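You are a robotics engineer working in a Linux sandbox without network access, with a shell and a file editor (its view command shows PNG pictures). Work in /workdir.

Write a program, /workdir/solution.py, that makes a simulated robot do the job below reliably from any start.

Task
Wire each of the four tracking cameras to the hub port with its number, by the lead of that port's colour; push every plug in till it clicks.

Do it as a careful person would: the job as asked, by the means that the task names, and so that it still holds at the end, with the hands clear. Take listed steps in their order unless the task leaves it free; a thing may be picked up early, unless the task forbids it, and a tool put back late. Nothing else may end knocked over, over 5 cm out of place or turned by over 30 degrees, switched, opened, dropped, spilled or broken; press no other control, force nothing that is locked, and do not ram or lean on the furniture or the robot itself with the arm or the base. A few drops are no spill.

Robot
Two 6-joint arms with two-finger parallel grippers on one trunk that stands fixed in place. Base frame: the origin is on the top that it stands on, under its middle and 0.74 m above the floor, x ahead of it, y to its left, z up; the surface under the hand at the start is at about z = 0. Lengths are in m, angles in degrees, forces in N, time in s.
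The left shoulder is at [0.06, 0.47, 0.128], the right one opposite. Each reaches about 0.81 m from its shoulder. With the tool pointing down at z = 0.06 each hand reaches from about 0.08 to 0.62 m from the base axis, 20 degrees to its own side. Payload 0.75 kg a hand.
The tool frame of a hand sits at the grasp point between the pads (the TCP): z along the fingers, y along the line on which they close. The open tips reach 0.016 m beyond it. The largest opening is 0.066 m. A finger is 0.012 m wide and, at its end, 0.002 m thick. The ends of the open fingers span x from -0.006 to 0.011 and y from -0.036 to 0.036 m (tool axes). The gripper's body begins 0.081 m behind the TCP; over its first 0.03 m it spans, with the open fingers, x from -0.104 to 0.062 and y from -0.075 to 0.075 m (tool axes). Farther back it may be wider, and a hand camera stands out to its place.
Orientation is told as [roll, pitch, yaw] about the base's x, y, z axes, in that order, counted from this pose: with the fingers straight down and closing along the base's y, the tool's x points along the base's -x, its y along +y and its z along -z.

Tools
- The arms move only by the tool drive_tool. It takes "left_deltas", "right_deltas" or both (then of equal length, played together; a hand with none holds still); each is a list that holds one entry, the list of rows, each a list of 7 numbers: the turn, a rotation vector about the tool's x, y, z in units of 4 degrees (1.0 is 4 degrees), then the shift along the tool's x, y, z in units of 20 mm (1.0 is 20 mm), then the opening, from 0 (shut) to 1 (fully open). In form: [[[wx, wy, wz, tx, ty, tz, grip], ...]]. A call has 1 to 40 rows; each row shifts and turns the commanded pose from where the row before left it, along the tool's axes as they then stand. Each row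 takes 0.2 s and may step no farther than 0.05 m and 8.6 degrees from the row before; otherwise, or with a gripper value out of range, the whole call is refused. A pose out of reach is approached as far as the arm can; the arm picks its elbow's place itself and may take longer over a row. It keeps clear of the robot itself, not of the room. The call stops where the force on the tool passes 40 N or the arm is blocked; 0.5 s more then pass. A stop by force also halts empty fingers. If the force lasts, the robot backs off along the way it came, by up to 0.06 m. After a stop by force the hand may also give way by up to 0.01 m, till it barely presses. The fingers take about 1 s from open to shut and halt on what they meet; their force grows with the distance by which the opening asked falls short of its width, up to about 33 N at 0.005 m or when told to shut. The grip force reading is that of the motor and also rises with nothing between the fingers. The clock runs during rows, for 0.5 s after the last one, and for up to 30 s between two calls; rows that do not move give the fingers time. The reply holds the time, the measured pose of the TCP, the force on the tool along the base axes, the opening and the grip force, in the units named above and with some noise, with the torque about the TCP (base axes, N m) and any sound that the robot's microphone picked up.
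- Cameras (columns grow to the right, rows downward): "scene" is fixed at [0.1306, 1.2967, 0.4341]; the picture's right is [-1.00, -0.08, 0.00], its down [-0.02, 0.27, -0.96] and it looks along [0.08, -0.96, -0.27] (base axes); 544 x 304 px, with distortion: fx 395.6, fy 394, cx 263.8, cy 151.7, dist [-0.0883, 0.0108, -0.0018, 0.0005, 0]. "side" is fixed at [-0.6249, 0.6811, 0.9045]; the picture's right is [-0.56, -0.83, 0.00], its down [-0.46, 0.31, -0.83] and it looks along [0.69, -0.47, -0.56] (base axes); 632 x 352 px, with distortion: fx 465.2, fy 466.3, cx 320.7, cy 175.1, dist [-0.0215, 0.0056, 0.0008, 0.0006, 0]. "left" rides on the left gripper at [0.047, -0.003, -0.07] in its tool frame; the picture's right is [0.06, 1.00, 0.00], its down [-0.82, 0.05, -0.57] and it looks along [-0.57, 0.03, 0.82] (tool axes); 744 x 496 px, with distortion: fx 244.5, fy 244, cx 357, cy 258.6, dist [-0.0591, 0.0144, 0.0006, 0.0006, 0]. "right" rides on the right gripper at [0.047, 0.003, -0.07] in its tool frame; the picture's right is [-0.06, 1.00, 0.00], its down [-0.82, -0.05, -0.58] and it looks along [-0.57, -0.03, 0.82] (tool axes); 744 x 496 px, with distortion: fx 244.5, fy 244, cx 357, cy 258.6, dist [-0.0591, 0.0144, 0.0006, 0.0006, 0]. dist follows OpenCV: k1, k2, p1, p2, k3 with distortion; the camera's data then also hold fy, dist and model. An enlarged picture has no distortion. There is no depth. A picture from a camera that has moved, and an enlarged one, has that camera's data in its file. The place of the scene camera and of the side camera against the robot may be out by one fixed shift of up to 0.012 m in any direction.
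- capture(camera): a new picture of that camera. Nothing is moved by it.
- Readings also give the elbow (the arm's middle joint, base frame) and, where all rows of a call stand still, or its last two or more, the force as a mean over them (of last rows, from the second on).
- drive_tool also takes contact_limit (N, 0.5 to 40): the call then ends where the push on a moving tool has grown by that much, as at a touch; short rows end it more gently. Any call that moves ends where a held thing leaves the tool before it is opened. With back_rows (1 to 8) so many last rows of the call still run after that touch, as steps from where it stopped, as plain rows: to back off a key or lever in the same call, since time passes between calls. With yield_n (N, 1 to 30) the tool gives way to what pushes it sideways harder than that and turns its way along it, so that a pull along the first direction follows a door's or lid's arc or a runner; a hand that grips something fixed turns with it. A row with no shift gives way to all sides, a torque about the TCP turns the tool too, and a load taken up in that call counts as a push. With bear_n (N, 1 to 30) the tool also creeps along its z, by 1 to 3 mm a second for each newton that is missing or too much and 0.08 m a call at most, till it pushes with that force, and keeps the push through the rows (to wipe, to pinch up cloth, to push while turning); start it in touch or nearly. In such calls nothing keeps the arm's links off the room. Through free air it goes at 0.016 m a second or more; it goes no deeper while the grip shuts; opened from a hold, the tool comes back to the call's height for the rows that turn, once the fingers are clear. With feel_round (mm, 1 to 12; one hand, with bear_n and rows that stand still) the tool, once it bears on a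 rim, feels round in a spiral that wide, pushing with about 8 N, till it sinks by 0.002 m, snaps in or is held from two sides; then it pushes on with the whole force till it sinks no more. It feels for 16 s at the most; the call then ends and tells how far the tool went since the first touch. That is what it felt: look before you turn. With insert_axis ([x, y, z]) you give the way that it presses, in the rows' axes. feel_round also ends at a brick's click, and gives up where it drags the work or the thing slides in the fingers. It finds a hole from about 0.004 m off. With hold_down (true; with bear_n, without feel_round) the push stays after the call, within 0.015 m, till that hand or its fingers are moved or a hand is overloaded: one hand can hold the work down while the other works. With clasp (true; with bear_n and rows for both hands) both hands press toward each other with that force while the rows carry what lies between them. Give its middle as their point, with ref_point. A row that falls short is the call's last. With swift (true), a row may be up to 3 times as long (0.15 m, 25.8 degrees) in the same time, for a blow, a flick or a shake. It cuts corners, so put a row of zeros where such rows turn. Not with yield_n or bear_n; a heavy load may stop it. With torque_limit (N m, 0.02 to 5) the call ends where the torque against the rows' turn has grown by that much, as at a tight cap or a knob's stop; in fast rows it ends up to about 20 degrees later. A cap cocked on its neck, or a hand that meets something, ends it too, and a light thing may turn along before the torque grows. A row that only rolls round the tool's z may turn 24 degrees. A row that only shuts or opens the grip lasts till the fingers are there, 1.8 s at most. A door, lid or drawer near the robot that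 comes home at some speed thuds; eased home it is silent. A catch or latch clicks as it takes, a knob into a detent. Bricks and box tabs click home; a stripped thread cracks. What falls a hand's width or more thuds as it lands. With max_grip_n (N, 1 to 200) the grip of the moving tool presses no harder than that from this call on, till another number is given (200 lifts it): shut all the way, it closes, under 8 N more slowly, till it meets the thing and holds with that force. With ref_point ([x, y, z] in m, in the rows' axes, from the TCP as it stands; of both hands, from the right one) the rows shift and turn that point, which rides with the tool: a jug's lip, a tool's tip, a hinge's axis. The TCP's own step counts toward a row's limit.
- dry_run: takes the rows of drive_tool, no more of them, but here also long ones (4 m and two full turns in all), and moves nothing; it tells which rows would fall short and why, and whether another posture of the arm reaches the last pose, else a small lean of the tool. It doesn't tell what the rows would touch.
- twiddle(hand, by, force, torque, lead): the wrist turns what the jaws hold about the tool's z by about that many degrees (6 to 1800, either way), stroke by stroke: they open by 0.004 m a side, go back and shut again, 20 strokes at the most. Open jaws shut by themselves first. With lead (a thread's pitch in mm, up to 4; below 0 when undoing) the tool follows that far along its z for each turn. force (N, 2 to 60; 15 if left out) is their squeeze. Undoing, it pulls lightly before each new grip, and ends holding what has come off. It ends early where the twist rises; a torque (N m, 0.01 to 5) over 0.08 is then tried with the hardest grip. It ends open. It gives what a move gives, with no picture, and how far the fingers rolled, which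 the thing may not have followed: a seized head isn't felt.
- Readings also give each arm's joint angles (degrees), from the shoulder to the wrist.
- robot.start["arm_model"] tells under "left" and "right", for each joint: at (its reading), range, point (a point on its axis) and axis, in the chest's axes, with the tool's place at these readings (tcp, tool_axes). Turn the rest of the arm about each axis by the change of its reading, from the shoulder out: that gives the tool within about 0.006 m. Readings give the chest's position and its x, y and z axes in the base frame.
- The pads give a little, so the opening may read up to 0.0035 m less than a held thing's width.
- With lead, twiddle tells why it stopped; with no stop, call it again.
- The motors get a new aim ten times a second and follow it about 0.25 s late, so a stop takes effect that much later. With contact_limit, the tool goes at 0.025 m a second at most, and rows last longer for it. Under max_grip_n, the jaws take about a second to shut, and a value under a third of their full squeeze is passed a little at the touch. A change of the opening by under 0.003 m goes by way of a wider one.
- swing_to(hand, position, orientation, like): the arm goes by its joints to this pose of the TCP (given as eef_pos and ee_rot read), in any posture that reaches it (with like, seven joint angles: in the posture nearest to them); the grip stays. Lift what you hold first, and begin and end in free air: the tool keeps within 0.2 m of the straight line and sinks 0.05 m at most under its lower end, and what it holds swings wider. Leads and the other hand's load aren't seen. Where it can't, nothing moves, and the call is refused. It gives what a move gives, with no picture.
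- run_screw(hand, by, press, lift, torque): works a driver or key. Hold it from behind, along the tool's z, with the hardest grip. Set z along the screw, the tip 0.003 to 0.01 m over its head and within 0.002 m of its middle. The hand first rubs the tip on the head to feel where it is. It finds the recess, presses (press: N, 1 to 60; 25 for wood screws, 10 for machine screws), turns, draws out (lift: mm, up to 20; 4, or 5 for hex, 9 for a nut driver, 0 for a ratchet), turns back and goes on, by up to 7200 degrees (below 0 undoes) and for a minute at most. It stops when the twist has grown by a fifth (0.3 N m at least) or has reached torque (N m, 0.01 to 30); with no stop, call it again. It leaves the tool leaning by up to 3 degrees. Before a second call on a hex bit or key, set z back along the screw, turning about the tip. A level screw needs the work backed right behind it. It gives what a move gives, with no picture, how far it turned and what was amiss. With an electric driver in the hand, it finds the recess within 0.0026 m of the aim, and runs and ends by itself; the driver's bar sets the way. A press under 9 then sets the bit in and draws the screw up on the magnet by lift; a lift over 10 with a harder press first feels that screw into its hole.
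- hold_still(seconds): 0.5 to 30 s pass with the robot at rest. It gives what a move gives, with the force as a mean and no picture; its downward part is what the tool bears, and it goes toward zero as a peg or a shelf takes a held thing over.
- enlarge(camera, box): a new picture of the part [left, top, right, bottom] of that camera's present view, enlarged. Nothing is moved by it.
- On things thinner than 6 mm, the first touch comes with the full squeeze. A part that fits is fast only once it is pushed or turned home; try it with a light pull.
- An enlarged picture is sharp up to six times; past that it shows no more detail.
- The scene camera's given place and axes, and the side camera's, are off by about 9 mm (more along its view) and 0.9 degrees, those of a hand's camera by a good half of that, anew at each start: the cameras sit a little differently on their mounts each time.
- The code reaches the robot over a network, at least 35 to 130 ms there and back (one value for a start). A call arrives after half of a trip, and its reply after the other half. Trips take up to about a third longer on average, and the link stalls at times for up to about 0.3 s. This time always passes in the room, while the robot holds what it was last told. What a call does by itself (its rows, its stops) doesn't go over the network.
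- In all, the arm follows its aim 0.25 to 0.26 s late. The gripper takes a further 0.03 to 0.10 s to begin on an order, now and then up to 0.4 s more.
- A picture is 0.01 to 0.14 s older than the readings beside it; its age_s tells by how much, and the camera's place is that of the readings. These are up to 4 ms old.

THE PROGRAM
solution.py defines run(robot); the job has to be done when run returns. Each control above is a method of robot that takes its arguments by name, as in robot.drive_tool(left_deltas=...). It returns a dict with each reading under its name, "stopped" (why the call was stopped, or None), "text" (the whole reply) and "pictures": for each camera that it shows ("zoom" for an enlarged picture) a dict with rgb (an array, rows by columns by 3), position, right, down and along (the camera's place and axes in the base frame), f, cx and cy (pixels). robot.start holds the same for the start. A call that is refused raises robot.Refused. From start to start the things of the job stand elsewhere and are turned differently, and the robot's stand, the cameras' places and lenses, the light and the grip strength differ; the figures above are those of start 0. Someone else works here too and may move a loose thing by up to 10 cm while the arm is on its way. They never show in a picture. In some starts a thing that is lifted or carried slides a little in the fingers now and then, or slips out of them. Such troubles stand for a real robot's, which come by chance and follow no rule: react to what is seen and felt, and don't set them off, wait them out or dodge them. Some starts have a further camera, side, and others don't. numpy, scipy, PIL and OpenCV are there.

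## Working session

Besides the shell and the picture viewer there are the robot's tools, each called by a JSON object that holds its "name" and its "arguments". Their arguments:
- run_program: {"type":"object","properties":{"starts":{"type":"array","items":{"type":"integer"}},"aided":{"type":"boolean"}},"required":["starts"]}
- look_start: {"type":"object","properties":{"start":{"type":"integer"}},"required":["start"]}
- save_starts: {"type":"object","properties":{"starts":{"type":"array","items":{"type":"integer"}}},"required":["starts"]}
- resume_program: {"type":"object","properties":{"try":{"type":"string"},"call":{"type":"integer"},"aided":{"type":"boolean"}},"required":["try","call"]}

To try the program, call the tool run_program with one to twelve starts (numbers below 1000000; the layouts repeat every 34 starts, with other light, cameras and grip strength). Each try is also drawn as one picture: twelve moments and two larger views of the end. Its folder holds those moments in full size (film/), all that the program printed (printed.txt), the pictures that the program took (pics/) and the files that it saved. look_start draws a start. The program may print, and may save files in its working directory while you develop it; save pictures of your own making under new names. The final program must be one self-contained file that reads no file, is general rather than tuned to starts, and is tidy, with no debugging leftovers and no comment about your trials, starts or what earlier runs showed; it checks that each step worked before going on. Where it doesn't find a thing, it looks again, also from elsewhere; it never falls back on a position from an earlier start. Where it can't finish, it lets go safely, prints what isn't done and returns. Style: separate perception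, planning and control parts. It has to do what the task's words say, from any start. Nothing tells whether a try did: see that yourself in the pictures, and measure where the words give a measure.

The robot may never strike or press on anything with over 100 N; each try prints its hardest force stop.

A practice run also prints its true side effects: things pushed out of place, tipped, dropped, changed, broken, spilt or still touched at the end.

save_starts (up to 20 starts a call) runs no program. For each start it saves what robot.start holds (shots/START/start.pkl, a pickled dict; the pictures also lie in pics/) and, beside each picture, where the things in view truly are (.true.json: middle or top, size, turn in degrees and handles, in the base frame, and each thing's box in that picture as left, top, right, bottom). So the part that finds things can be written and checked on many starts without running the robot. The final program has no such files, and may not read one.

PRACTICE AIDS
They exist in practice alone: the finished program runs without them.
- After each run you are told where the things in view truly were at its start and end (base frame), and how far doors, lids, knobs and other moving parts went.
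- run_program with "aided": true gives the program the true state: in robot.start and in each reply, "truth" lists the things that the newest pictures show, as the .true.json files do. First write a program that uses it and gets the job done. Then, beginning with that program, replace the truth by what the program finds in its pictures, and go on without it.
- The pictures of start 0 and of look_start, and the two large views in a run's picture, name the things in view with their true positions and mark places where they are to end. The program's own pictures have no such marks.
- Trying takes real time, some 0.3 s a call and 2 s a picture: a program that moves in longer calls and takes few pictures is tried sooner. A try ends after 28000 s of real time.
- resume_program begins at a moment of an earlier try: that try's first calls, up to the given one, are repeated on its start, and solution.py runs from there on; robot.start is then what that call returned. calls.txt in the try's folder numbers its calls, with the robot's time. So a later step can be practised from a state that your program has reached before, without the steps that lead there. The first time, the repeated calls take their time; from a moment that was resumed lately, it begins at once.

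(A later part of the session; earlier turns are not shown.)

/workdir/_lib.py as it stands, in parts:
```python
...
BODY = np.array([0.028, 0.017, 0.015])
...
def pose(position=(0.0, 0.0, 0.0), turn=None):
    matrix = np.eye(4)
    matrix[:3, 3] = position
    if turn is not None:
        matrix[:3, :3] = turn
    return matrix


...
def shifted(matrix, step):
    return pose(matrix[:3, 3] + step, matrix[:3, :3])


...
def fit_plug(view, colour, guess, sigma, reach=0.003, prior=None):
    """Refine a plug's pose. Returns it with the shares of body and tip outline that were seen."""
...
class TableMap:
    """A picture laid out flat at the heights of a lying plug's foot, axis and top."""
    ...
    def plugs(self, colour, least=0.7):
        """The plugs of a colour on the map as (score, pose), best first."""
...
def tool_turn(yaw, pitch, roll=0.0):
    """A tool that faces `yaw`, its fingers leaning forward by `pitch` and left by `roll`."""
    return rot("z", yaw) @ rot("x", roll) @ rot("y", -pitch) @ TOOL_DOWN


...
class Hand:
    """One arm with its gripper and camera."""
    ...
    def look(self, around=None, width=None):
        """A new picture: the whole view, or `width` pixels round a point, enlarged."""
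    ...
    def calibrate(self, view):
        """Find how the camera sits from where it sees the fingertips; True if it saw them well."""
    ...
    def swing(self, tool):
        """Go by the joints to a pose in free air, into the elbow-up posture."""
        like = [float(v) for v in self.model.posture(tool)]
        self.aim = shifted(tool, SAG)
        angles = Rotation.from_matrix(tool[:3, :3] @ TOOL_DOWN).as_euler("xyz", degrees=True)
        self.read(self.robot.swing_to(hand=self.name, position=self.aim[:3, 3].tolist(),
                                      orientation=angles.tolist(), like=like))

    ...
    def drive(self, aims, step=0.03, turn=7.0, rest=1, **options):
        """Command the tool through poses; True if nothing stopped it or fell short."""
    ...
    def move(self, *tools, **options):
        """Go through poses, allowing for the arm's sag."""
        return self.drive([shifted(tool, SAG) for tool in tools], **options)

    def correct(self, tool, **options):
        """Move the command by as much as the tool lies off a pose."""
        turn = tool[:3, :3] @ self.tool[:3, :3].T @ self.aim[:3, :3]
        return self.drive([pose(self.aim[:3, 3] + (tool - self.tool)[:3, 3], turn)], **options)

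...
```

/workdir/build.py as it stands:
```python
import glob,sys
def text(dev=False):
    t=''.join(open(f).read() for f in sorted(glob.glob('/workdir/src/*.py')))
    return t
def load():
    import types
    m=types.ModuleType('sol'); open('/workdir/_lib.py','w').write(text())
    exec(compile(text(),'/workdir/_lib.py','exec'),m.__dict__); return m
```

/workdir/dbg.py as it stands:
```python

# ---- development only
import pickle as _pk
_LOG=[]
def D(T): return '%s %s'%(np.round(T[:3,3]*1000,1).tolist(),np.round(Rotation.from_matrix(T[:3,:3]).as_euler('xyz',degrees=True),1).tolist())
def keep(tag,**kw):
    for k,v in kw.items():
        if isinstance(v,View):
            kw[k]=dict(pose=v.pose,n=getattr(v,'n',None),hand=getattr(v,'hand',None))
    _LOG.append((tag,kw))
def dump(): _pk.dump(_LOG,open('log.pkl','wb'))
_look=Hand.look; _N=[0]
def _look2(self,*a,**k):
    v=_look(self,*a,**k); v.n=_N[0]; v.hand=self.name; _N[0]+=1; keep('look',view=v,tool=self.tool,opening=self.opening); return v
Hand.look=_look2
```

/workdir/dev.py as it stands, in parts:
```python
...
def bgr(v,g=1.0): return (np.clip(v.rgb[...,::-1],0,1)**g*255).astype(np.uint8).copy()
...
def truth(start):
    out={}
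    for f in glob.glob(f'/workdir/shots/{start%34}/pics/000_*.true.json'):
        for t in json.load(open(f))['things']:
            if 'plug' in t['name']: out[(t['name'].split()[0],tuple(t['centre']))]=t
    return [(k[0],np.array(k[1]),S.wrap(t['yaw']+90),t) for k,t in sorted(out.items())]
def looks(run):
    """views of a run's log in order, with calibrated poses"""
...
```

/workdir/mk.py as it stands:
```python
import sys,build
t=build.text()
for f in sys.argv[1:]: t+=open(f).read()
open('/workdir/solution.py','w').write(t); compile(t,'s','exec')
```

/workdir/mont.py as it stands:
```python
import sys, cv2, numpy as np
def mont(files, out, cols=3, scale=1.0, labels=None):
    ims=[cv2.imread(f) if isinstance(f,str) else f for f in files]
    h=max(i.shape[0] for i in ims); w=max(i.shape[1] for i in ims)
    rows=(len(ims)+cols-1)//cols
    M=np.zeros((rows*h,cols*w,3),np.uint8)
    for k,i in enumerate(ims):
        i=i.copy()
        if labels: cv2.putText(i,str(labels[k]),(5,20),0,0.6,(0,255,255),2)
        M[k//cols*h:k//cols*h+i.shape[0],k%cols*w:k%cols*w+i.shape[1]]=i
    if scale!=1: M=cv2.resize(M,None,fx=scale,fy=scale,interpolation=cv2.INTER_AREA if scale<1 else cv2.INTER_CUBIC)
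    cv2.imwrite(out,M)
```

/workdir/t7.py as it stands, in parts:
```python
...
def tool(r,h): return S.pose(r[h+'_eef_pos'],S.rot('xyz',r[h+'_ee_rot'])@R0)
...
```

{"name": "run_program", "arguments": {"starts": [0,1,2,3,4,5,6,7,8,9,10,11]}}

```text
start 0: the program ran to its end; ended at 25 s after 16 calls; force stops 0; side effects: none; picture: runs/011_start0/film.png
truly, at the start (base frame, m): blue lead middle [0.161, -0.041, 0.003]; blue plug middle [0.189, 0.279, 0.008], turned -3.0 degrees; blue plug middle [0.127, -0.361, 0.008], turned 174.0 degrees; red lead middle [0.22, 0.048, 0.003]; red plug middle [0.201, 0.369, 0.008], turned 14.0 degrees; red plug middle [0.228, -0.274, 0.008], turned -178.0 degrees; green lead middle [0.314, 0.147, 0.003]; green plug middle [0.339, 0.467, 0.008], turned -4.0 degrees; green plug middle [0.291, -0.175, 0.008], turned 176.0 degrees; yellow lead middle [0.328, -0.023, 0.003]; yellow plug middle [0.355, 0.298, 0.008], turned -5.0 degrees; yellow plug middle [0.299, -0.343, 0.008], turned 175.0 degrees
truly, at the end (base frame, m): blue lead middle [0.161, -0.041, 0.003]; blue plug middle [0.189, 0.279, 0.008], turned -3.0 degrees; blue plug middle [0.127, -0.361, 0.008], turned 174.0 degrees; red lead middle [0.22, 0.048, 0.003]; red plug middle [0.201, 0.369, 0.008], turned 14.0 degrees; red plug middle [0.228, -0.274, 0.008], turned -178.0 degrees; green lead middle [0.314, 0.147, 0.003]; green plug middle [0.339, 0.467, 0.008], turned -4.0 degrees; green plug middle [0.291, -0.175, 0.008], turned 176.0 degrees; yellow lead middle [0.328, -0.023, 0.003]; yellow plug middle [0.355, 0.298, 0.008], turned -5.0 degrees; yellow plug middle [0.299, -0.343, 0.008], turned 175.0 degrees
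[(True, 6, 0.43), (True, 6, 0.43)]

start 1: the program ran to its end; ended at 22 s after 16 calls; force stops 0; side effects: none; picture: runs/011_start1/film.png
truly, at the start (base frame, m): blue lead middle [0.194, -0.16, 0.005]; blue plug middle [0.191, 0.158, 0.008], turned -10.0 degrees; blue plug middle [0.243, -0.477, 0.008], turned -169.0 degrees; red lead middle [0.149, -0.022, 0.003]; red plug middle [0.124, 0.296, 0.008], turned 3.0 degrees; red plug middle [0.166, -0.34, 0.008], turned -177.0 degrees; green lead middle [0.3, 0.088, 0.003]; green plug middle [0.293, 0.409, 0.008], turned 1.0 degrees; green plug middle [0.309, -0.233, 0.008], turned -179.0 degrees; yellow lead middle [0.359, -0.059, 0.003]; yellow plug middle [0.366, 0.263, 0.008], turned -1.0 degrees; yellow plug middle [0.351, -0.38, 0.008], turned 179.0 degrees
truly, at the end (base frame, m): blue lead middle [0.194, -0.16, 0.005]; blue plug middle [0.191, 0.158, 0.008], turned -10.0 degrees; blue plug middle [0.243, -0.477, 0.008], turned -169.0 degrees; red lead middle [0.149, -0.022, 0.003]; red plug middle [0.124, 0.296, 0.008], turned 3.0 degrees; red plug middle [0.166, -0.34, 0.008], turned -177.0 degrees; green lead middle [0.3, 0.088, 0.003]; green plug middle [0.293, 0.409, 0.008], turned 1.0 degrees; green plug middle [0.309, -0.233, 0.008], turned -179.0 degrees; yellow lead middle [0.359, -0.059, 0.003]; yellow plug middle [0.366, 0.263, 0.008], turned -1.0 degrees; yellow plug middle [0.351, -0.38, 0.008], turned 179.0 degrees
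[(True, 7, 0.36), (True, 7, 0.35)]

start 2: the program ran to its end; ended at 26 s after 16 calls; force stops 0; side effects: none; picture: runs/011_start2/film.png
truly, at the start (base frame, m): blue lead middle [0.208, -0.077, 0.003]; blue plug middle [0.144, 0.238, 0.008], turned 11.0 degrees; blue plug middle [0.272, -0.393, 0.008], turned -169.0 degrees; red lead middle [0.256, -0.085, 0.003]; red plug middle [0.199, 0.232, 0.008], turned 10.0 degrees; red plug middle [0.314, -0.401, 0.008], turned -170.0 degrees; green lead middle [0.395, 0.04, 0.003]; green plug middle [0.384, 0.36, 0.008], turned 0.0 degrees; green plug middle [0.463, -0.272, 0.008], turned -165.0 degrees; yellow lead middle [0.418, -0.055, 0.004]; yellow plug middle [0.411, 0.26, 0.008], turned 11.0 degrees; yellow plug middle [0.418, -0.371, 0.008], turned -176.0 degrees
truly, at the end (base frame, m): blue lead middle [0.208, -0.077, 0.003]; blue plug middle [0.144, 0.238, 0.008], turned 11.0 degrees; blue plug middle [0.272, -0.393, 0.008], turned -169.0 degrees; red lead middle [0.256, -0.085, 0.003]; red plug middle [0.199, 0.232, 0.008], turned 10.0 degrees; red plug middle [0.314, -0.401, 0.008], turned -170.0 degrees; green lead middle [0.395, 0.04, 0.003]; green plug middle [0.384, 0.36, 0.008], turned 0.0 degrees; green plug middle [0.463, -0.272, 0.008], turned -165.0 degrees; yellow lead middle [0.418, -0.055, 0.004]; yellow plug middle [0.411, 0.26, 0.008], turned 11.0 degrees; yellow plug middle [0.418, -0.371, 0.008], turned -176.0 degrees
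[(True, 0, 0.42), (True, 3, 0.46)]

start 3: the program ran to its end; ended at 23 s after 16 calls; force stops 0; side effects: none; picture: runs/011_start3/film.png
truly, at the start (base frame, m): blue lead middle [0.05, 0.012, 0.003]; blue plug middle [0.0, 0.329, 0.008], turned 9.0 degrees; blue plug middle [0.099, -0.306, 0.008], turned -171.0 degrees; red lead middle [0.124, 0.011, 0.003]; red plug middle [0.107, 0.332, 0.008], turned 3.0 degrees; red plug middle [0.144, -0.309, 0.008], turned -177.0 degrees; green lead middle [0.271, 0.135, 0.003]; green plug middle [0.241, 0.454, 0.008], turned 6.0 degrees; green plug middle [0.304, -0.186, 0.008], turned -174.0 degrees; yellow lead middle [0.245, -0.066, 0.003]; yellow plug middle [0.22, 0.253, 0.008], turned 9.0 degrees; yellow plug middle [0.243, -0.387, 0.008], turned 179.0 degrees
truly, at the end (base frame, m): blue lead middle [0.05, 0.012, 0.003]; blue plug middle [0.0, 0.329, 0.008], turned 9.0 degrees; blue plug middle [0.099, -0.306, 0.008], turned -171.0 degrees; red lead middle [0.124, 0.011, 0.003]; red plug middle [0.107, 0.332, 0.008], turned 3.0 degrees; red plug middle [0.144, -0.309, 0.008], turned -177.0 degrees; green lead middle [0.271, 0.135, 0.003]; green plug middle [0.241, 0.454, 0.008], turned 6.0 degrees; green plug middle [0.304, -0.186, 0.008], turned -174.0 degrees; yellow lead middle [0.245, -0.066, 0.003]; yellow plug middle [0.22, 0.253, 0.008], turned 9.0 degrees; yellow plug middle [0.243, -0.387, 0.008], turned 179.0 degrees
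[(True, 7, 0.31), (True, 5, 0.3)]

start 4: the program ran to its end; ended at 23 s after 16 calls; force stops 0; side effects: none; picture: runs/011_start4/film.png
truly, at the start (base frame, m): blue lead middle [0.211, -0.051, 0.003]; blue plug middle [0.186, 0.269, 0.008], turned 4.0 degrees; blue plug middle [0.236, -0.372, 0.008], turned -176.0 degrees; red lead middle [0.263, 0.129, 0.003]; red plug middle [0.279, 0.45, 0.008], turned -3.0 degrees; red plug middle [0.25, -0.192, 0.008], turned 177.0 degrees; green lead middle [0.369, 0.141, 0.003]; green plug middle [0.331, 0.46, 0.008], turned 9.0 degrees; green plug middle [0.408, -0.179, 0.008], turned -173.0 degrees; yellow lead middle [0.327, 0.017, 0.003]; yellow plug middle [0.3, 0.336, 0.008], turned 12.0 degrees; yellow plug middle [0.331, -0.304, 0.008], turned -180.0 degrees
truly, at the end (base frame, m): blue lead middle [0.211, -0.051, 0.003]; blue plug middle [0.186, 0.269, 0.008], turned 4.0 degrees; blue plug middle [0.236, -0.372, 0.008], turned -176.0 degrees; red lead middle [0.263, 0.129, 0.003]; red plug middle [0.279, 0.45, 0.008], turned -3.0 degrees; red plug middle [0.25, -0.192, 0.008], turned 177.0 degrees; green lead middle [0.369, 0.141, 0.003]; green plug middle [0.331, 0.46, 0.008], turned 9.0 degrees; green plug middle [0.408, -0.179, 0.008], turned -173.0 degrees; yellow lead middle [0.327, 0.017, 0.003]; yellow plug middle [0.3, 0.336, 0.008], turned 12.0 degrees; yellow plug middle [0.331, -0.304, 0.008], turned -180.0 degrees
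[(True, 4, 0.42), (True, 7, 0.42)]

start 5: the program ran to its end; ended at 24 s after 16 calls; force stops 0; side effects: none; picture: runs/011_start5/film.png
truly, at the start (base frame, m): blue lead middle [0.282, -0.133, 0.004]; blue plug middle [0.286, 0.184, 0.008], turned 5.0 degrees; blue plug middle [0.273, -0.453, 0.008], turned 178.0 degrees; red lead middle [0.199, 0.01, 0.003]; red plug middle [0.203, 0.332, 0.008], turned -1.0 degrees; red plug middle [0.197, -0.311, 0.008], turned 179.0 degrees; green lead middle [0.315, 0.16, 0.005]; green plug middle [0.321, 0.479, 0.008], turned 0.0 degrees; green plug middle [0.363, -0.151, 0.008], turned -156.0 degrees; yellow lead middle [0.351, -0.059, 0.003]; yellow plug middle [0.389, 0.26, 0.008], turned -7.0 degrees; yellow plug middle [0.312, -0.378, 0.008], turned 173.0 degrees
truly, at the end (base frame, m): blue lead middle [0.282, -0.133, 0.004]; blue plug middle [0.286, 0.184, 0.008], turned 5.0 degrees; blue plug middle [0.273, -0.453, 0.008], turned 178.0 degrees; red lead middle [0.199, 0.01, 0.003]; red plug middle [0.203, 0.332, 0.008], turned -1.0 degrees; red plug middle [0.197, -0.311, 0.008], turned 179.0 degrees; green lead middle [0.315, 0.16, 0.005]; green plug middle [0.321, 0.479, 0.008], turned 0.0 degrees; green plug middle [0.363, -0.151, 0.008], turned -156.0 degrees; yellow lead middle [0.351, -0.059, 0.003]; yellow plug middle [0.389, 0.26, 0.008], turned -7.0 degrees; yellow plug middle [0.312, -0.378, 0.008], turned 173.0 degrees
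[(True, 5, 0.41), (True, 4, 0.41)]

start 6: the program ran to its end; ended at 26 s after 16 calls; force stops 0; side effects: none; picture: runs/011_start6/film.png
truly, at the start (base frame, m): blue lead middle [0.252, -0.047, 0.003]; blue plug middle [0.24, 0.274, 0.008], turned 2.0 degrees; blue plug middle [0.264, -0.368, 0.008], turned -178.0 degrees; red lead middle [0.379, 0.22, 0.004]; red plug middle [0.407, 0.54, 0.008], turned -5.0 degrees; red plug middle [0.38, -0.097, 0.008], turned -172.0 degrees; green lead middle [0.343, -0.036, 0.003]; green plug middle [0.341, 0.282, 0.008], turned -4.0 degrees; green plug middle [0.352, -0.356, 0.008], turned -178.0 degrees; yellow lead middle [0.408, 0.101, 0.003]; yellow plug middle [0.447, 0.421, 0.008], turned -7.0 degrees; yellow plug middle [0.366, -0.217, 0.008], turned 169.0 degrees
truly, at the end (base frame, m): blue lead middle [0.252, -0.047, 0.003]; blue plug middle [0.24, 0.274, 0.008], turned 2.0 degrees; blue plug middle [0.264, -0.368, 0.008], turned -178.0 degrees; red lead middle [0.379, 0.22, 0.004]; red plug middle [0.407, 0.54, 0.008], turned -5.0 degrees; red plug middle [0.38, -0.097, 0.008], turned -172.0 degrees; green lead middle [0.343, -0.036, 0.003]; green plug middle [0.341, 0.282, 0.008], turned -4.0 degrees; green plug middle [0.352, -0.356, 0.008], turned -178.0 degrees; yellow lead middle [0.408, 0.101, 0.003]; yellow plug middle [0.447, 0.421, 0.008], turned -7.0 degrees; yellow plug middle [0.366, -0.217, 0.008], turned 169.0 degrees
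[(True, 3, 0.47), (True, 4, 0.45)]

start 7: the program ran to its end; ended at 24 s after 16 calls; force stops 0; side effects: none; picture: runs/011_start7/film.png
truly, at the start (base frame, m): blue lead middle [0.172, 0.009, 0.003]; blue plug middle [0.171, 0.33, 0.008], turned 0.0 degrees; blue plug middle [0.172, -0.313, 0.008], turned -180.0 degrees; red lead middle [0.35, 0.163, 0.003]; red plug middle [0.34, 0.484, 0.008], turned 2.0 degrees; red plug middle [0.362, -0.158, 0.008], turned -178.0 degrees; green lead middle [0.261, -0.018, 0.003]; green plug middle [0.252, 0.303, 0.008], turned 2.0 degrees; green plug middle [0.271, -0.34, 0.008], turned -178.0 degrees; yellow lead middle [0.387, 0.068, 0.003]; yellow plug middle [0.383, 0.39, 0.008], turned 1.0 degrees; yellow plug middle [0.389, -0.253, 0.008], turned -179.0 degrees
truly, at the end (base frame, m): blue lead middle [0.172, 0.009, 0.003]; blue plug middle [0.171, 0.33, 0.008], turned 0.0 degrees; blue plug middle [0.172, -0.313, 0.008], turned -180.0 degrees; red lead middle [0.35, 0.163, 0.003]; red plug middle [0.34, 0.484, 0.008], turned 2.0 degrees; red plug middle [0.362, -0.158, 0.008], turned -178.0 degrees; green lead middle [0.261, -0.018, 0.003]; green plug middle [0.252, 0.303, 0.008], turned 2.0 degrees; green plug middle [0.271, -0.34, 0.008], turned -178.0 degrees; yellow lead middle [0.387, 0.068, 0.003]; yellow plug middle [0.383, 0.39, 0.008], turned 1.0 degrees; yellow plug middle [0.389, -0.253, 0.008], turned -179.0 degrees
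[(True, 3, 0.44), (True, 7, 0.41)]

start 8: the program ran to its end; ended at 24 s after 16 calls; force stops 0; side effects: none; picture: runs/011_start8/film.png
truly, at the start (base frame, m): blue lead middle [0.183, 0.092, 0.003]; blue plug middle [0.207, 0.412, 0.008], turned -4.0 degrees; blue plug middle [0.158, -0.229, 0.008], turned 176.0 degrees; red lead middle [0.396, 0.16, 0.003]; red plug middle [0.38, 0.482, 0.008], turned 3.0 degrees; red plug middle [0.416, -0.16, 0.008], turned -177.0 degrees; green lead middle [0.445, -0.05, 0.003]; green plug middle [0.431, 0.271, 0.008], turned 7.0 degrees; green plug middle [0.453, -0.372, 0.008], turned -178.0 degrees; yellow lead middle [0.417, 0.027, 0.003]; yellow plug middle [0.411, 0.349, 0.008], turned 1.0 degrees; yellow plug middle [0.424, -0.294, 0.008], turned -180.0 degrees
truly, at the end (base frame, m): blue lead middle [0.183, 0.092, 0.003]; blue plug middle [0.207, 0.412, 0.008], turned -4.0 degrees; blue plug middle [0.158, -0.229, 0.008], turned 176.0 degrees; red lead middle [0.396, 0.16, 0.003]; red plug middle [0.38, 0.482, 0.008], turned 3.0 degrees; red plug middle [0.416, -0.16, 0.008], turned -177.0 degrees; green lead middle [0.445, -0.05, 0.003]; green plug middle [0.431, 0.271, 0.008], turned 7.0 degrees; green plug middle [0.453, -0.372, 0.008], turned -178.0 degrees; yellow lead middle [0.417, 0.027, 0.003]; yellow plug middle [0.411, 0.349, 0.008], turned 1.0 degrees; yellow plug middle [0.424, -0.294, 0.008], turned -180.0 degrees
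[(True, 0, 0.42), (True, 4, 0.47)]

start 9: the program ran to its end; ended at 25 s after 16 calls; force stops 0; side effects: none; picture: runs/011_start9/film.png
truly, at the start (base frame, m): blue lead middle [0.151, 0.037, 0.003]; blue plug middle [0.165, 0.359, 0.008], turned -2.0 degrees; blue plug middle [0.137, -0.284, 0.008], turned 178.0 degrees; red lead middle [0.284, 0.109, 0.004]; red plug middle [0.228, 0.424, 0.008], turned 13.0 degrees; red plug middle [0.363, -0.195, 0.008], turned -152.0 degrees; green lead middle [0.268, -0.054, 0.004]; green plug middle [0.294, 0.265, 0.008], turned -7.0 degrees; green plug middle [0.249, -0.375, 0.008], turned 176.0 degrees; yellow lead middle [0.322, 0.054, 0.003]; yellow plug middle [0.315, 0.371, 0.008], turned 5.0 degrees; yellow plug middle [0.33, -0.262, 0.008], turned -165.0 degrees
truly, at the end (base frame, m): blue lead middle [0.151, 0.037, 0.003]; blue plug middle [0.165, 0.359, 0.008], turned -2.0 degrees; blue plug middle [0.137, -0.284, 0.008], turned 178.0 degrees; red lead middle [0.284, 0.109, 0.004]; red plug middle [0.228, 0.424, 0.008], turned 13.0 degrees; red plug middle [0.363, -0.195, 0.008], turned -152.0 degrees; green lead middle [0.268, -0.054, 0.004]; green plug middle [0.294, 0.265, 0.008], turned -7.0 degrees; green plug middle [0.249, -0.375, 0.008], turned 176.0 degrees; yellow lead middle [0.322, 0.054, 0.003]; yellow plug middle [0.315, 0.371, 0.008], turned 5.0 degrees; yellow plug middle [0.33, -0.262, 0.008], turned -165.0 degrees
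[(True, 6, 0.42), (True, 6, 0.42)]

start 10: the program ran to its end; ended at 25 s after 16 calls; force stops 0; side effects: none; picture: runs/011_start10/film.png
truly, at the start (base frame, m): blue lead middle [0.133, -0.004, 0.003]; blue plug middle [0.104, 0.316, 0.008], turned 5.0 degrees; blue plug middle [0.161, -0.325, 0.008], turned -175.0 degrees; red lead middle [0.219, -0.059, 0.004]; red plug middle [0.149, 0.251, 0.008], turned 9.0 degrees; red plug middle [0.25, -0.373, 0.008], turned 177.0 degrees; green lead middle [0.243, 0.045, 0.003]; green plug middle [0.273, 0.363, 0.008], turned -6.0 degrees; green plug middle [0.203, -0.273, 0.008], turned 178.0 degrees; yellow lead middle [0.353, -0.097, 0.003]; yellow plug middle [0.368, 0.224, 0.008], turned -3.0 degrees; yellow plug middle [0.337, -0.418, 0.008], turned 177.0 degrees
truly, at the end (base frame, m): blue lead middle [0.133, -0.004, 0.003]; blue plug middle [0.104, 0.316, 0.008], turned 5.0 degrees; blue plug middle [0.161, -0.325, 0.008], turned -175.0 degrees; red lead middle [0.219, -0.059, 0.004]; red plug middle [0.149, 0.251, 0.008], turned 9.0 degrees; red plug middle [0.25, -0.373, 0.008], turned 177.0 degrees; green lead middle [0.243, 0.045, 0.003]; green plug middle [0.273, 0.363, 0.008], turned -6.0 degrees; green plug middle [0.203, -0.273, 0.008], turned 178.0 degrees; yellow lead middle [0.353, -0.097, 0.003]; yellow plug middle [0.368, 0.224, 0.008], turned -3.0 degrees; yellow plug middle [0.337, -0.418, 0.008], turned 177.0 degrees
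[(True, 1, 0.41), (True, 5, 0.44)]

start 11: the program ran to its end; ended at 24 s after 16 calls; force stops 0; side effects: none; picture: runs/011_start11/film.png
truly, at the start (base frame, m): blue lead middle [0.311, 0.075, 0.004]; blue plug middle [0.334, 0.395, 0.008], turned -3.0 degrees; blue plug middle [0.252, -0.239, 0.008], turned 160.0 degrees; red lead middle [0.283, -0.116, 0.003]; red plug middle [0.249, 0.199, 0.008], turned -1.0 degrees; red plug middle [0.327, -0.431, 0.008], turned -173.0 degrees; green lead middle [0.414, 0.094, 0.004]; green plug middle [0.427, 0.411, 0.008], turned 2.0 degrees; green plug middle [0.362, -0.22, 0.008], turned 171.0 degrees; yellow lead middle [0.435, -0.084, 0.003]; yellow plug middle [0.403, 0.226, 0.008], turned 20.0 degrees; yellow plug middle [0.427, -0.401, 0.008], turned -176.0 degrees
truly, at the end (base frame, m): blue lead middle [0.311, 0.075, 0.004]; blue plug middle [0.334, 0.395, 0.008], turned -3.0 degrees; blue plug middle [0.252, -0.239, 0.008], turned 160.0 degrees; red lead middle [0.283, -0.116, 0.003]; red plug middle [0.249, 0.199, 0.008], turned -1.0 degrees; red plug middle [0.327, -0.431, 0.008], turned -173.0 degrees; green lead middle [0.414, 0.094, 0.004]; green plug middle [0.427, 0.411, 0.008], turned 2.0 degrees; green plug middle [0.362, -0.22, 0.008], turned 171.0 degrees; yellow lead middle [0.435, -0.084, 0.003]; yellow plug middle [0.403, 0.226, 0.008], turned 20.0 degrees; yellow plug middle [0.427, -0.401, 0.008], turned -176.0 degrees
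[(True, 3, 0.49), (True, 7, 0.45)]
```

```bash
cd /workdir && cat > t9.py <<'EOF'
from dev import *
import sys
ims=[];labs=[]
for st in eval(sys.argv[1]):
    run=sorted(glob.glob(f'runs/01[1-3]_start{st}'))[-1]
    log,get=looks(run)
    for tag,kw in log:
        if tag=='close':
            v=get(kw['view']); ims.append(bgr(v,0.8)[40:300,60:700]); labs.append(f'{st} {v.hand}')
mont(ims,'v/a.png',4,0.75,labs)
EOF
python3 t9.py 'range(12)'
```

```text
(no output)
```

View /workdir/v/a.png

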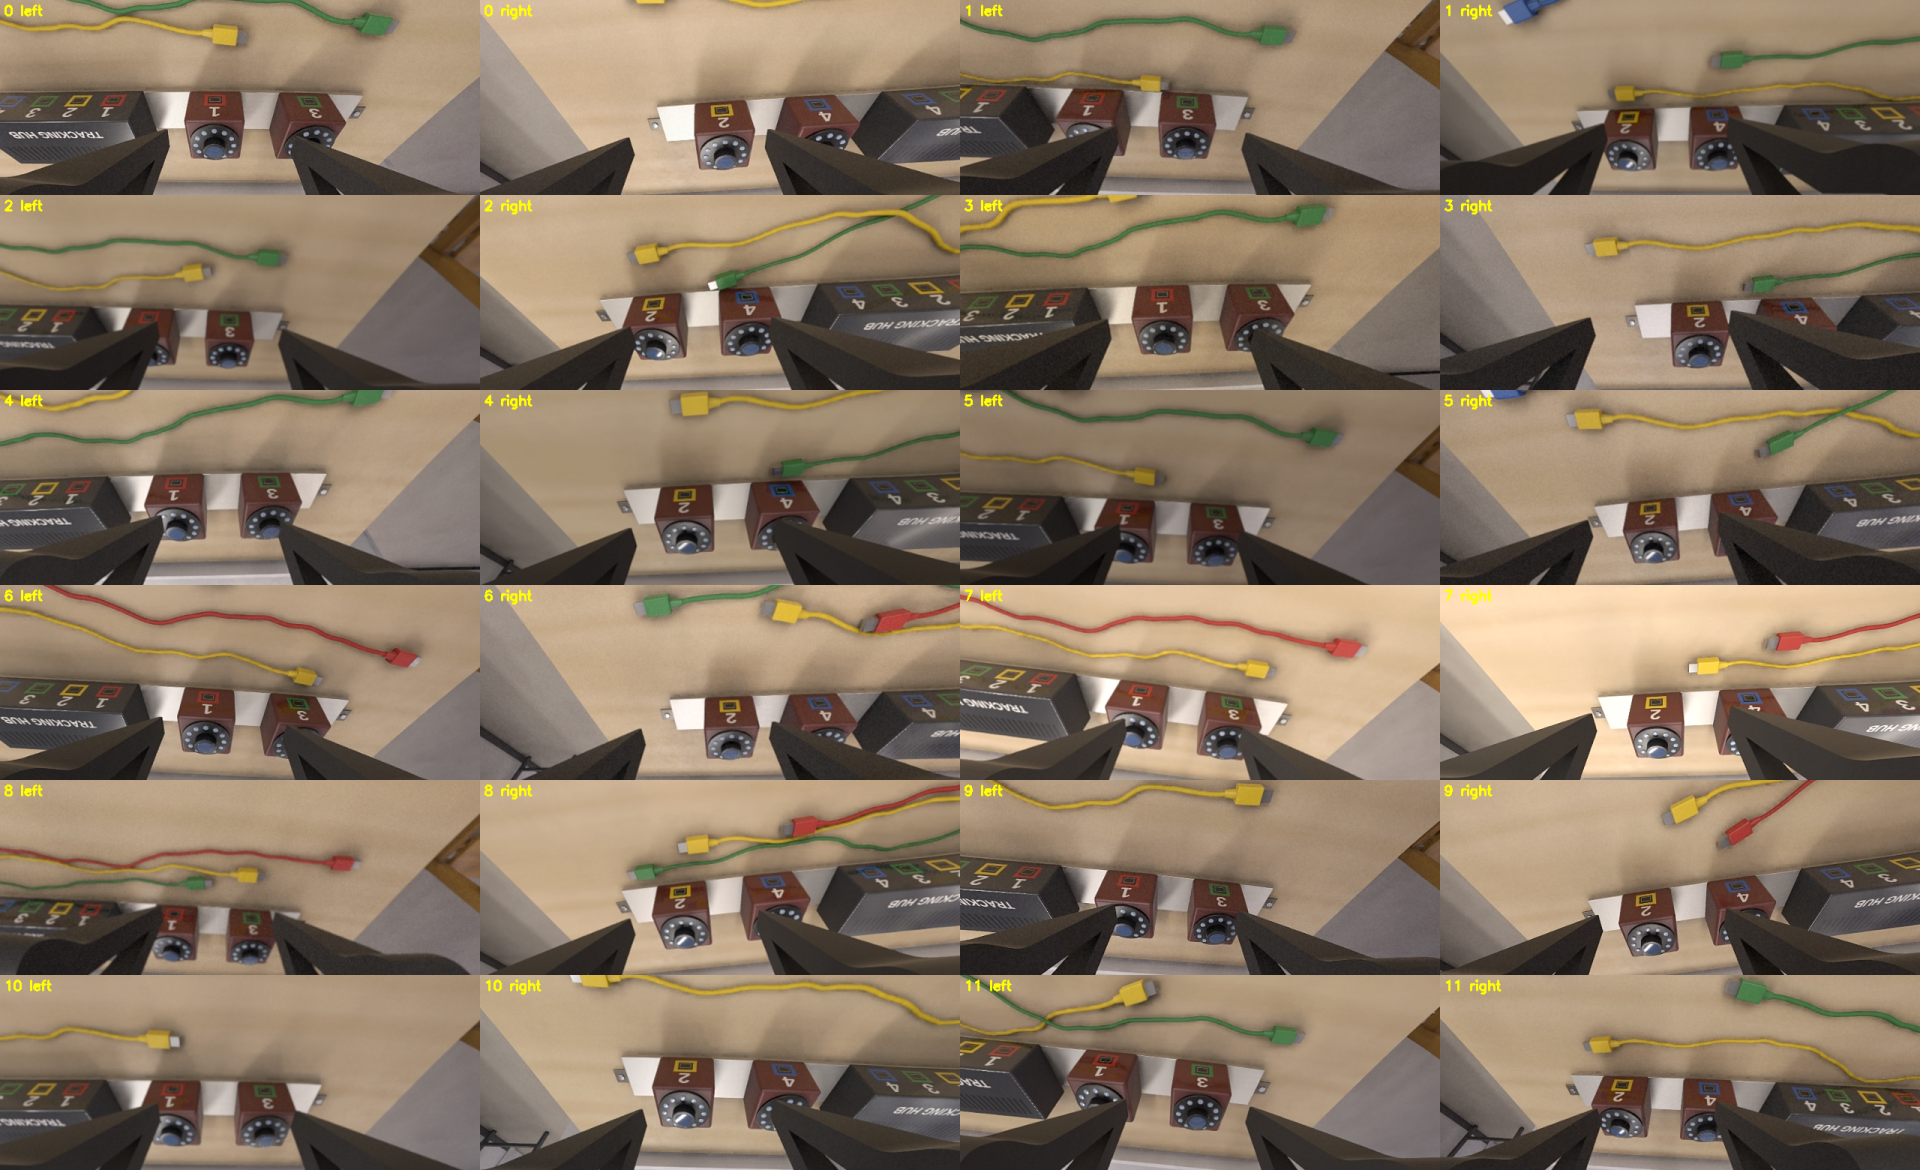

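```bash
cd /workdir && cat > x5.py <<'EOF'
def spot(v,colour,near,rad=0.1):
    f=TableMap(v,pose([near[0],near[1],near[2]-BODY[2]/2]),(rad,rad)).plugs(colour)
    sc,g=f[0]
    p,seen=fit_plug(v,colour,g,[0.02]*3+[4,4,8])
    p,seen=fit_plug(v,colour,p,[0.02]*3+[4,4,8],prior=pose(p[:3,3],g[:3,:3]),reach=0.0015)
    print('  spot',round(sc,2),D(p),np.round(seen,2)); keep('plug',view=v,plug=p,colour=colour)
    return p
def run(robot):
  try:
    ly=robot.start['left_eef_pos']
    T=[t for t in robot.start['truth'] if 'plug' in t['name']] if 'truth' in robot.start else []
    CASES={1:('left','yellow',[0.366,0.263]),2:('right','green',[0.463,-0.272]),4:('right','green',[0.408,-0.179]),19:('left','blue',[0.198,0.265])}
    for k,(name,colour,xy) in CASES.items():
        if any(np.linalg.norm(np.array(t['centre'][:2])-xy)<0.003 for t in T): break
    h=Hand(robot,name)
    h.swing(pose([0.13,0.28*h.side,0.26],tool_turn(0,0)))
    h.drive([h.aim]); v=h.look(); h.calibrate(v)
    R=tool_turn(0,25); corner=R@np.array([0.008,0,0.0165])
    top=np.array([*xy,0.015])
    h.move(pose(top-corner+[-0.04,0,0.13],R),pose(top-corner+[-0.04,0,0.07],R)); v=h.look(); p=spot(v,colour,[*xy,0.008])
    top=p[:3,3]+[0,0,0.0075]; h.grip=0.0 if k!=4 else 0.18
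    h.correct(pose(top-corner+[-0.01,0,0.03],R),rest=4); v=h.look(); p=spot(v,colour,p[:3,3],0.05)
    top=p[:3,3]+[0,0,0.0075]
    if k==19: top+=[-0.004,0,0]
    for z in (0.015,0.008): h.correct(pose(top-corner+[0,0,z],R),step=0.01); print('off',np.round(((h.tool[:3,3]+corner)-top)*1000,1))
    h.drive([shifted(h.aim,[0,0,-0.02])],step=0.002,rest=0,contact_limit=4); print('touch',h.reply['stopped'],np.round(((h.tool[:3,3]+corner)-top)*1000,1),h.reply[name+'_wrist_force'])
    h.look(top,300)
    down=(h.tool[:3,:3].T@[0,0,-1]).tolist()
    for j in range(3 if k!=19 else 2):
        t=time=h.reply['time']
        h.drive([shifted(h.aim,[-0.02 if k!=19 else -0.012,0,0])],step=0.005,rest=0,bear_n=3,insert_axis=down); print('drag',h.reply['stopped'],np.round(((h.tool[:3,3]+corner)-top)*1000,1),h.reply[name+'_wrist_force'],round(h.reply['time']-t,1))
        h.look(h.tool[:3,3]+corner,300)
    print([l for l in h.reply['text'].split('\n') if not l.startswith(('left','right','chest','time'))])
    h.move(shifted(h.tool,[0,0,0.06])); h.look()
  finally: dump()
EOF
python3 mk.py dbg.py x5.py; python3 -c "
from dev import *
for t in truth(19): print(t[0],t[1],t[2],t[3]['size'],t[3]['tilt'],t[3]['foot_top_z'])"
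```

```text
blue [ 0.152 -0.361  0.009] 87.0 [0.017, 0.015, 0.053] 90 [0.0, 0.017]
blue [0.198 0.265 0.009] 13.0 [0.017, 0.015, 0.053] 89 [0.0, 0.018]
green [0.303 0.487 0.008] 96.0 [0.017, 0.015, 0.053] 90 [0.0, 0.015]
green [ 0.351 -0.149  0.008] -87.0 [0.017, 0.015, 0.053] 90 [0.0, 0.015]
red [0.177 0.397 0.008] 83.0 [0.017, 0.015, 0.053] 90 [0.0, 0.015]
red [ 0.184 -0.24   0.008] -96.0 [0.017, 0.015, 0.053] 90 [0.0, 0.015]
yellow [ 0.28  -0.417  0.008] -95.0 [0.017, 0.015, 0.053] 90 [0.0, 0.015]
yellow [0.321 0.223 0.008] 93.0 [0.017, 0.015, 0.053] 90 [0.0, 0.015]
```

{"name": "run_program", "arguments": {"starts": [1,2,4,19], "aided": true}}

```text
start 1: the program ran to its end; ended at 19 s after 19 calls; force stops 0; side effects: none; picture: runs/012_start1/film.png
truly, at the start (base frame, m): blue lead middle [0.194, -0.16, 0.005]; blue plug middle [0.191, 0.158, 0.008], turned -10.0 degrees; blue plug middle [0.243, -0.477, 0.008], turned -169.0 degrees; red lead middle [0.149, -0.022, 0.003]; red plug middle [0.124, 0.296, 0.008], turned 3.0 degrees; red plug middle [0.166, -0.34, 0.008], turned -177.0 degrees; green lead middle [0.3, 0.088, 0.003]; green plug middle [0.293, 0.409, 0.008], turned 1.0 degrees; green plug middle [0.309, -0.233, 0.008], turned -179.0 degrees; yellow lead middle [0.359, -0.059, 0.003]; yellow plug middle [0.366, 0.263, 0.008], turned -1.0 degrees; yellow plug middle [0.351, -0.38, 0.008], turned 179.0 degrees
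truly, at the end (base frame, m): blue lead middle [0.194, -0.16, 0.005]; blue plug middle [0.191, 0.158, 0.008], turned -10.0 degrees; blue plug middle [0.243, -0.477, 0.008], turned -169.0 degrees; red lead middle [0.149, -0.022, 0.003]; red plug middle [0.124, 0.296, 0.008], turned 3.0 degrees; red plug middle [0.166, -0.34, 0.008], turned -177.0 degrees; green lead middle [0.3, 0.088, 0.003]; green plug middle [0.293, 0.409, 0.008], turned 1.0 degrees; green plug middle [0.309, -0.233, 0.008], turned -179.0 degrees; yellow lead middle [0.349, -0.059, 0.003]; yellow plug middle [0.323, 0.262, 0.008], turned 5.0 degrees; yellow plug middle [0.351, -0.38, 0.008], turned 179.0 degrees
  spot 1.0 [363.6, 267.9, 2.1] [-3.1, -0.6, 89.3] [0.89 0.78]
  spot 1.0 [366.7, 269.0, 4.3] [4.4, -0.9, 90.5] [0.88 0.8 ]
off [-2.9  3.4 12.2]
off [0.2 0.5 8. ]
touch stopped in row 6 (left hand): the force on the tool changed by as much as was asked; the commanded pose now lies on the row's line, as far along as the tool got [ 3.7 -1.4  1.9] [1.5, -2.0, -0.8]
drag None [-6.   0.2  1.6] [7.9, -3.5, 6.6] 1.7
drag None [-25.4  -1.4   1.6] [8.5, -1.9, 6.7] 1.7
drag None [-45.6  -2.1   3.6] [6.2, -1.6, 9.6] 1.7
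[]

start 2: the program ran to its end; ended at 20 s after 19 calls; force stops 0; side effects: none; picture: runs/012_start2/film.png
truly, at the start (base frame, m): blue lead middle [0.208, -0.077, 0.003]; blue plug middle [0.144, 0.238, 0.008], turned 11.0 degrees; blue plug middle [0.272, -0.393, 0.008], turned -169.0 degrees; red lead middle [0.256, -0.085, 0.003]; red plug middle [0.199, 0.232, 0.008], turned 10.0 degrees; red plug middle [0.314, -0.401, 0.008], turned -170.0 degrees; green lead middle [0.395, 0.04, 0.003]; green plug middle [0.384, 0.36, 0.008], turned 0.0 degrees; green plug middle [0.463, -0.272, 0.008], turned -165.0 degrees; yellow lead middle [0.418, -0.055, 0.004]; yellow plug middle [0.411, 0.26, 0.008], turned 11.0 degrees; yellow plug middle [0.418, -0.371, 0.008], turned -176.0 degrees
truly, at the end (base frame, m): blue lead middle [0.208, -0.077, 0.003]; blue plug middle [0.144, 0.238, 0.008], turned 11.0 degrees; blue plug middle [0.272, -0.393, 0.008], turned -169.0 degrees; red lead middle [0.256, -0.085, 0.003]; red plug middle [0.199, 0.232, 0.008], turned 10.0 degrees; red plug middle [0.314, -0.401, 0.008], turned -170.0 degrees; green lead middle [0.395, 0.04, 0.003]; green plug middle [0.384, 0.36, 0.008], turned 0.0 degrees; green plug middle [0.459, -0.273, 0.008], turned -165.0 degrees; yellow lead middle [0.415, -0.053, 0.004]; yellow plug middle [0.411, 0.261, 0.008], turned 12.0 degrees; yellow plug middle [0.418, -0.369, 0.008], turned -167.0 degrees
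  spot 1.0 [461.6, -276.8, 1.8] [-2.7, -1.8, -75.7] [0.79 0.8 ]
  spot 1.0 [463.4, -277.5, 4.3] [-4.1, -0.8, -75.7] [0.79 0.86]
off [-4.7 -0.9 11.1]
off [0.9 0.8 9.2]
touch stopped in row 4 (right hand): the force on the tool changed by as much as was asked; the commanded pose now lies on the row's line, as far along as the tool got [1.5 0.3 5.5] [-2.1, -0.6, -1.4]
drag None [-7.9 -3.1  3. ] [6.9, 1.2, 6.8] 1.7
drag None [-35.   -0.9  -9.4] [7.6, 4.2, -3.3] 1.9
drag None [-49.7  -0.9 -12.3] [8.5, 1.8, 2.6] 1.8
[]

start 4: the program ran to its end; ended at 19 s after 19 calls; force stops 0; side effects: none; picture: runs/012_start4/film.png
truly, at the start (base frame, m): blue lead middle [0.211, -0.051, 0.003]; blue plug middle [0.186, 0.269, 0.008], turned 4.0 degrees; blue plug middle [0.236, -0.372, 0.008], turned -176.0 degrees; red lead middle [0.263, 0.129, 0.003]; red plug middle [0.279, 0.45, 0.008], turned -3.0 degrees; red plug middle [0.25, -0.192, 0.008], turned 177.0 degrees; green lead middle [0.369, 0.141, 0.003]; green plug middle [0.331, 0.46, 0.008], turned 9.0 degrees; green plug middle [0.408, -0.179, 0.008], turned -173.0 degrees; yellow lead middle [0.327, 0.017, 0.003]; yellow plug middle [0.3, 0.336, 0.008], turned 12.0 degrees; yellow plug middle [0.331, -0.304, 0.008], turned -180.0 degrees
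truly, at the end (base frame, m): blue lead middle [0.211, -0.051, 0.003]; blue plug middle [0.186, 0.269, 0.008], turned 4.0 degrees; blue plug middle [0.236, -0.372, 0.008], turned -176.0 degrees; red lead middle [0.263, 0.129, 0.003]; red plug middle [0.279, 0.45, 0.008], turned -3.0 degrees; red plug middle [0.25, -0.192, 0.008], turned 177.0 degrees; green lead middle [0.368, 0.141, 0.003]; green plug middle [0.331, 0.46, 0.008], turned 9.0 degrees; green plug middle [0.396, -0.18, 0.008], turned -177.0 degrees; yellow lead middle [0.327, 0.017, 0.003]; yellow plug middle [0.3, 0.336, 0.008], turned 12.0 degrees; yellow plug middle [0.331, -0.304, 0.008], turned -180.0 degrees
  spot 1.0 [410.0, -187.0, 2.2] [-2.2, 0.2, -83.2] [0.84 0.8 ]
  spot 1.0 [411.0, -185.5, 4.9] [-1.6, 0.1, -83.6] [0.82 0.65]
off [-3.7 -3.  10.2]
off [ 1.  -0.3  8.7]
touch stopped in row 6 (right hand): the force on the tool changed by as much as was asked; the commanded pose now lies on the row's line, as far along as the tool got [3.  1.4 1.7] [-1.2, -1.7, -0.7]
drag None [-4.5  0.4  2.3] [8.7, 4.6, 6.7] 1.7
drag None [-32.8   3.1  -5.8] [4.6, 4.5, 0.8] 1.6
drag None [-47.1   0.5 -12.9] [10.3, 5.3, 0.3] 1.6
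[]

start 19: the program ran to its end; ended at 15 s after 17 calls; force stops 0; side effects: none; picture: runs/012_start19/film.png
truly, at the start (base frame, m): blue lead middle [0.182, -0.049, 0.011]; blue plug middle [0.198, 0.265, 0.009], turned -77.0 degrees; blue plug middle [0.152, -0.361, 0.009], turned -3.0 degrees; red lead middle [0.182, 0.079, 0.003]; red plug middle [0.177, 0.397, 0.008], turned -7.0 degrees; red plug middle [0.184, -0.24, 0.008], turned 174.0 degrees; green lead middle [0.334, 0.17, 0.003]; green plug middle [0.303, 0.487, 0.008], turned 6.0 degrees; green plug middle [0.351, -0.149, 0.008], turned -177.0 degrees; yellow lead middle [0.307, -0.098, 0.004]; yellow plug middle [0.321, 0.223, 0.008], turned 3.0 degrees; yellow plug middle [0.28, -0.417, 0.008], turned 175.0 degrees
truly, at the end (base frame, m): blue lead middle [0.178, -0.052, 0.01]; blue plug middle [0.197, 0.265, 0.009], turned -74.0 degrees; blue plug middle [0.152, -0.369, 0.009], turned -83.0 degrees; red lead middle [0.182, 0.079, 0.003]; red plug middle [0.177, 0.397, 0.008], turned -7.0 degrees; red plug middle [0.184, -0.24, 0.008], turned 174.0 degrees; green lead middle [0.334, 0.17, 0.003]; green plug middle [0.303, 0.487, 0.008], turned 6.0 degrees; green plug middle [0.351, -0.149, 0.008], turned -177.0 degrees; yellow lead middle [0.307, -0.098, 0.004]; yellow plug middle [0.321, 0.223, 0.008], turned 3.0 degrees; yellow plug middle [0.28, -0.417, 0.008], turned 175.0 degrees
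  spot 0.99 [186.7, 257.3, -0.6] [-0.9, 4.2, 105.2] [0.85 0.43]
  spot 1.0 [187.9, 260.1, 3.5] [5.0, 0.7, 107.8] [0.84 0.68]
off [-1.1  0.6 13.9]
off [0.6 0.8 8. ]
touch stopped in row 5 (left hand): the force on the tool changed by as much as was asked; the commanded pose now lies on the row's line, as far along as the tool got [1.2 0.1 4.3] [0.6, -0.1, 0.6]
drag None [-7.6 -2.3  4.2] [1.6, -2.1, 8.0] 1.4
drag None [-20.4  -3.    2.4] [2.2, -1.2, 1.4] 1.3
[]
```

```bash
cd /workdir && python3 -c "
from dev import *
ims=[];labs=[]
for st in (1,2,4,19):
    fs=sorted(glob.glob(f'runs/012_start{st}/pics/0*.png'))
    fs=[f for f in fs if '/000' not in f][3:]
    fs=(fs+fs[-1:])[:5]
    for f in fs: ims.append(cv2.resize((255*(cv2.imread(f)/255)**0.7).astype(np.uint8),(744,496))); labs.append(f'{st} '+f[-12:])
mont(ims,'v/a.png',5,0.52,labs)
"
```

```text
(no output)
```

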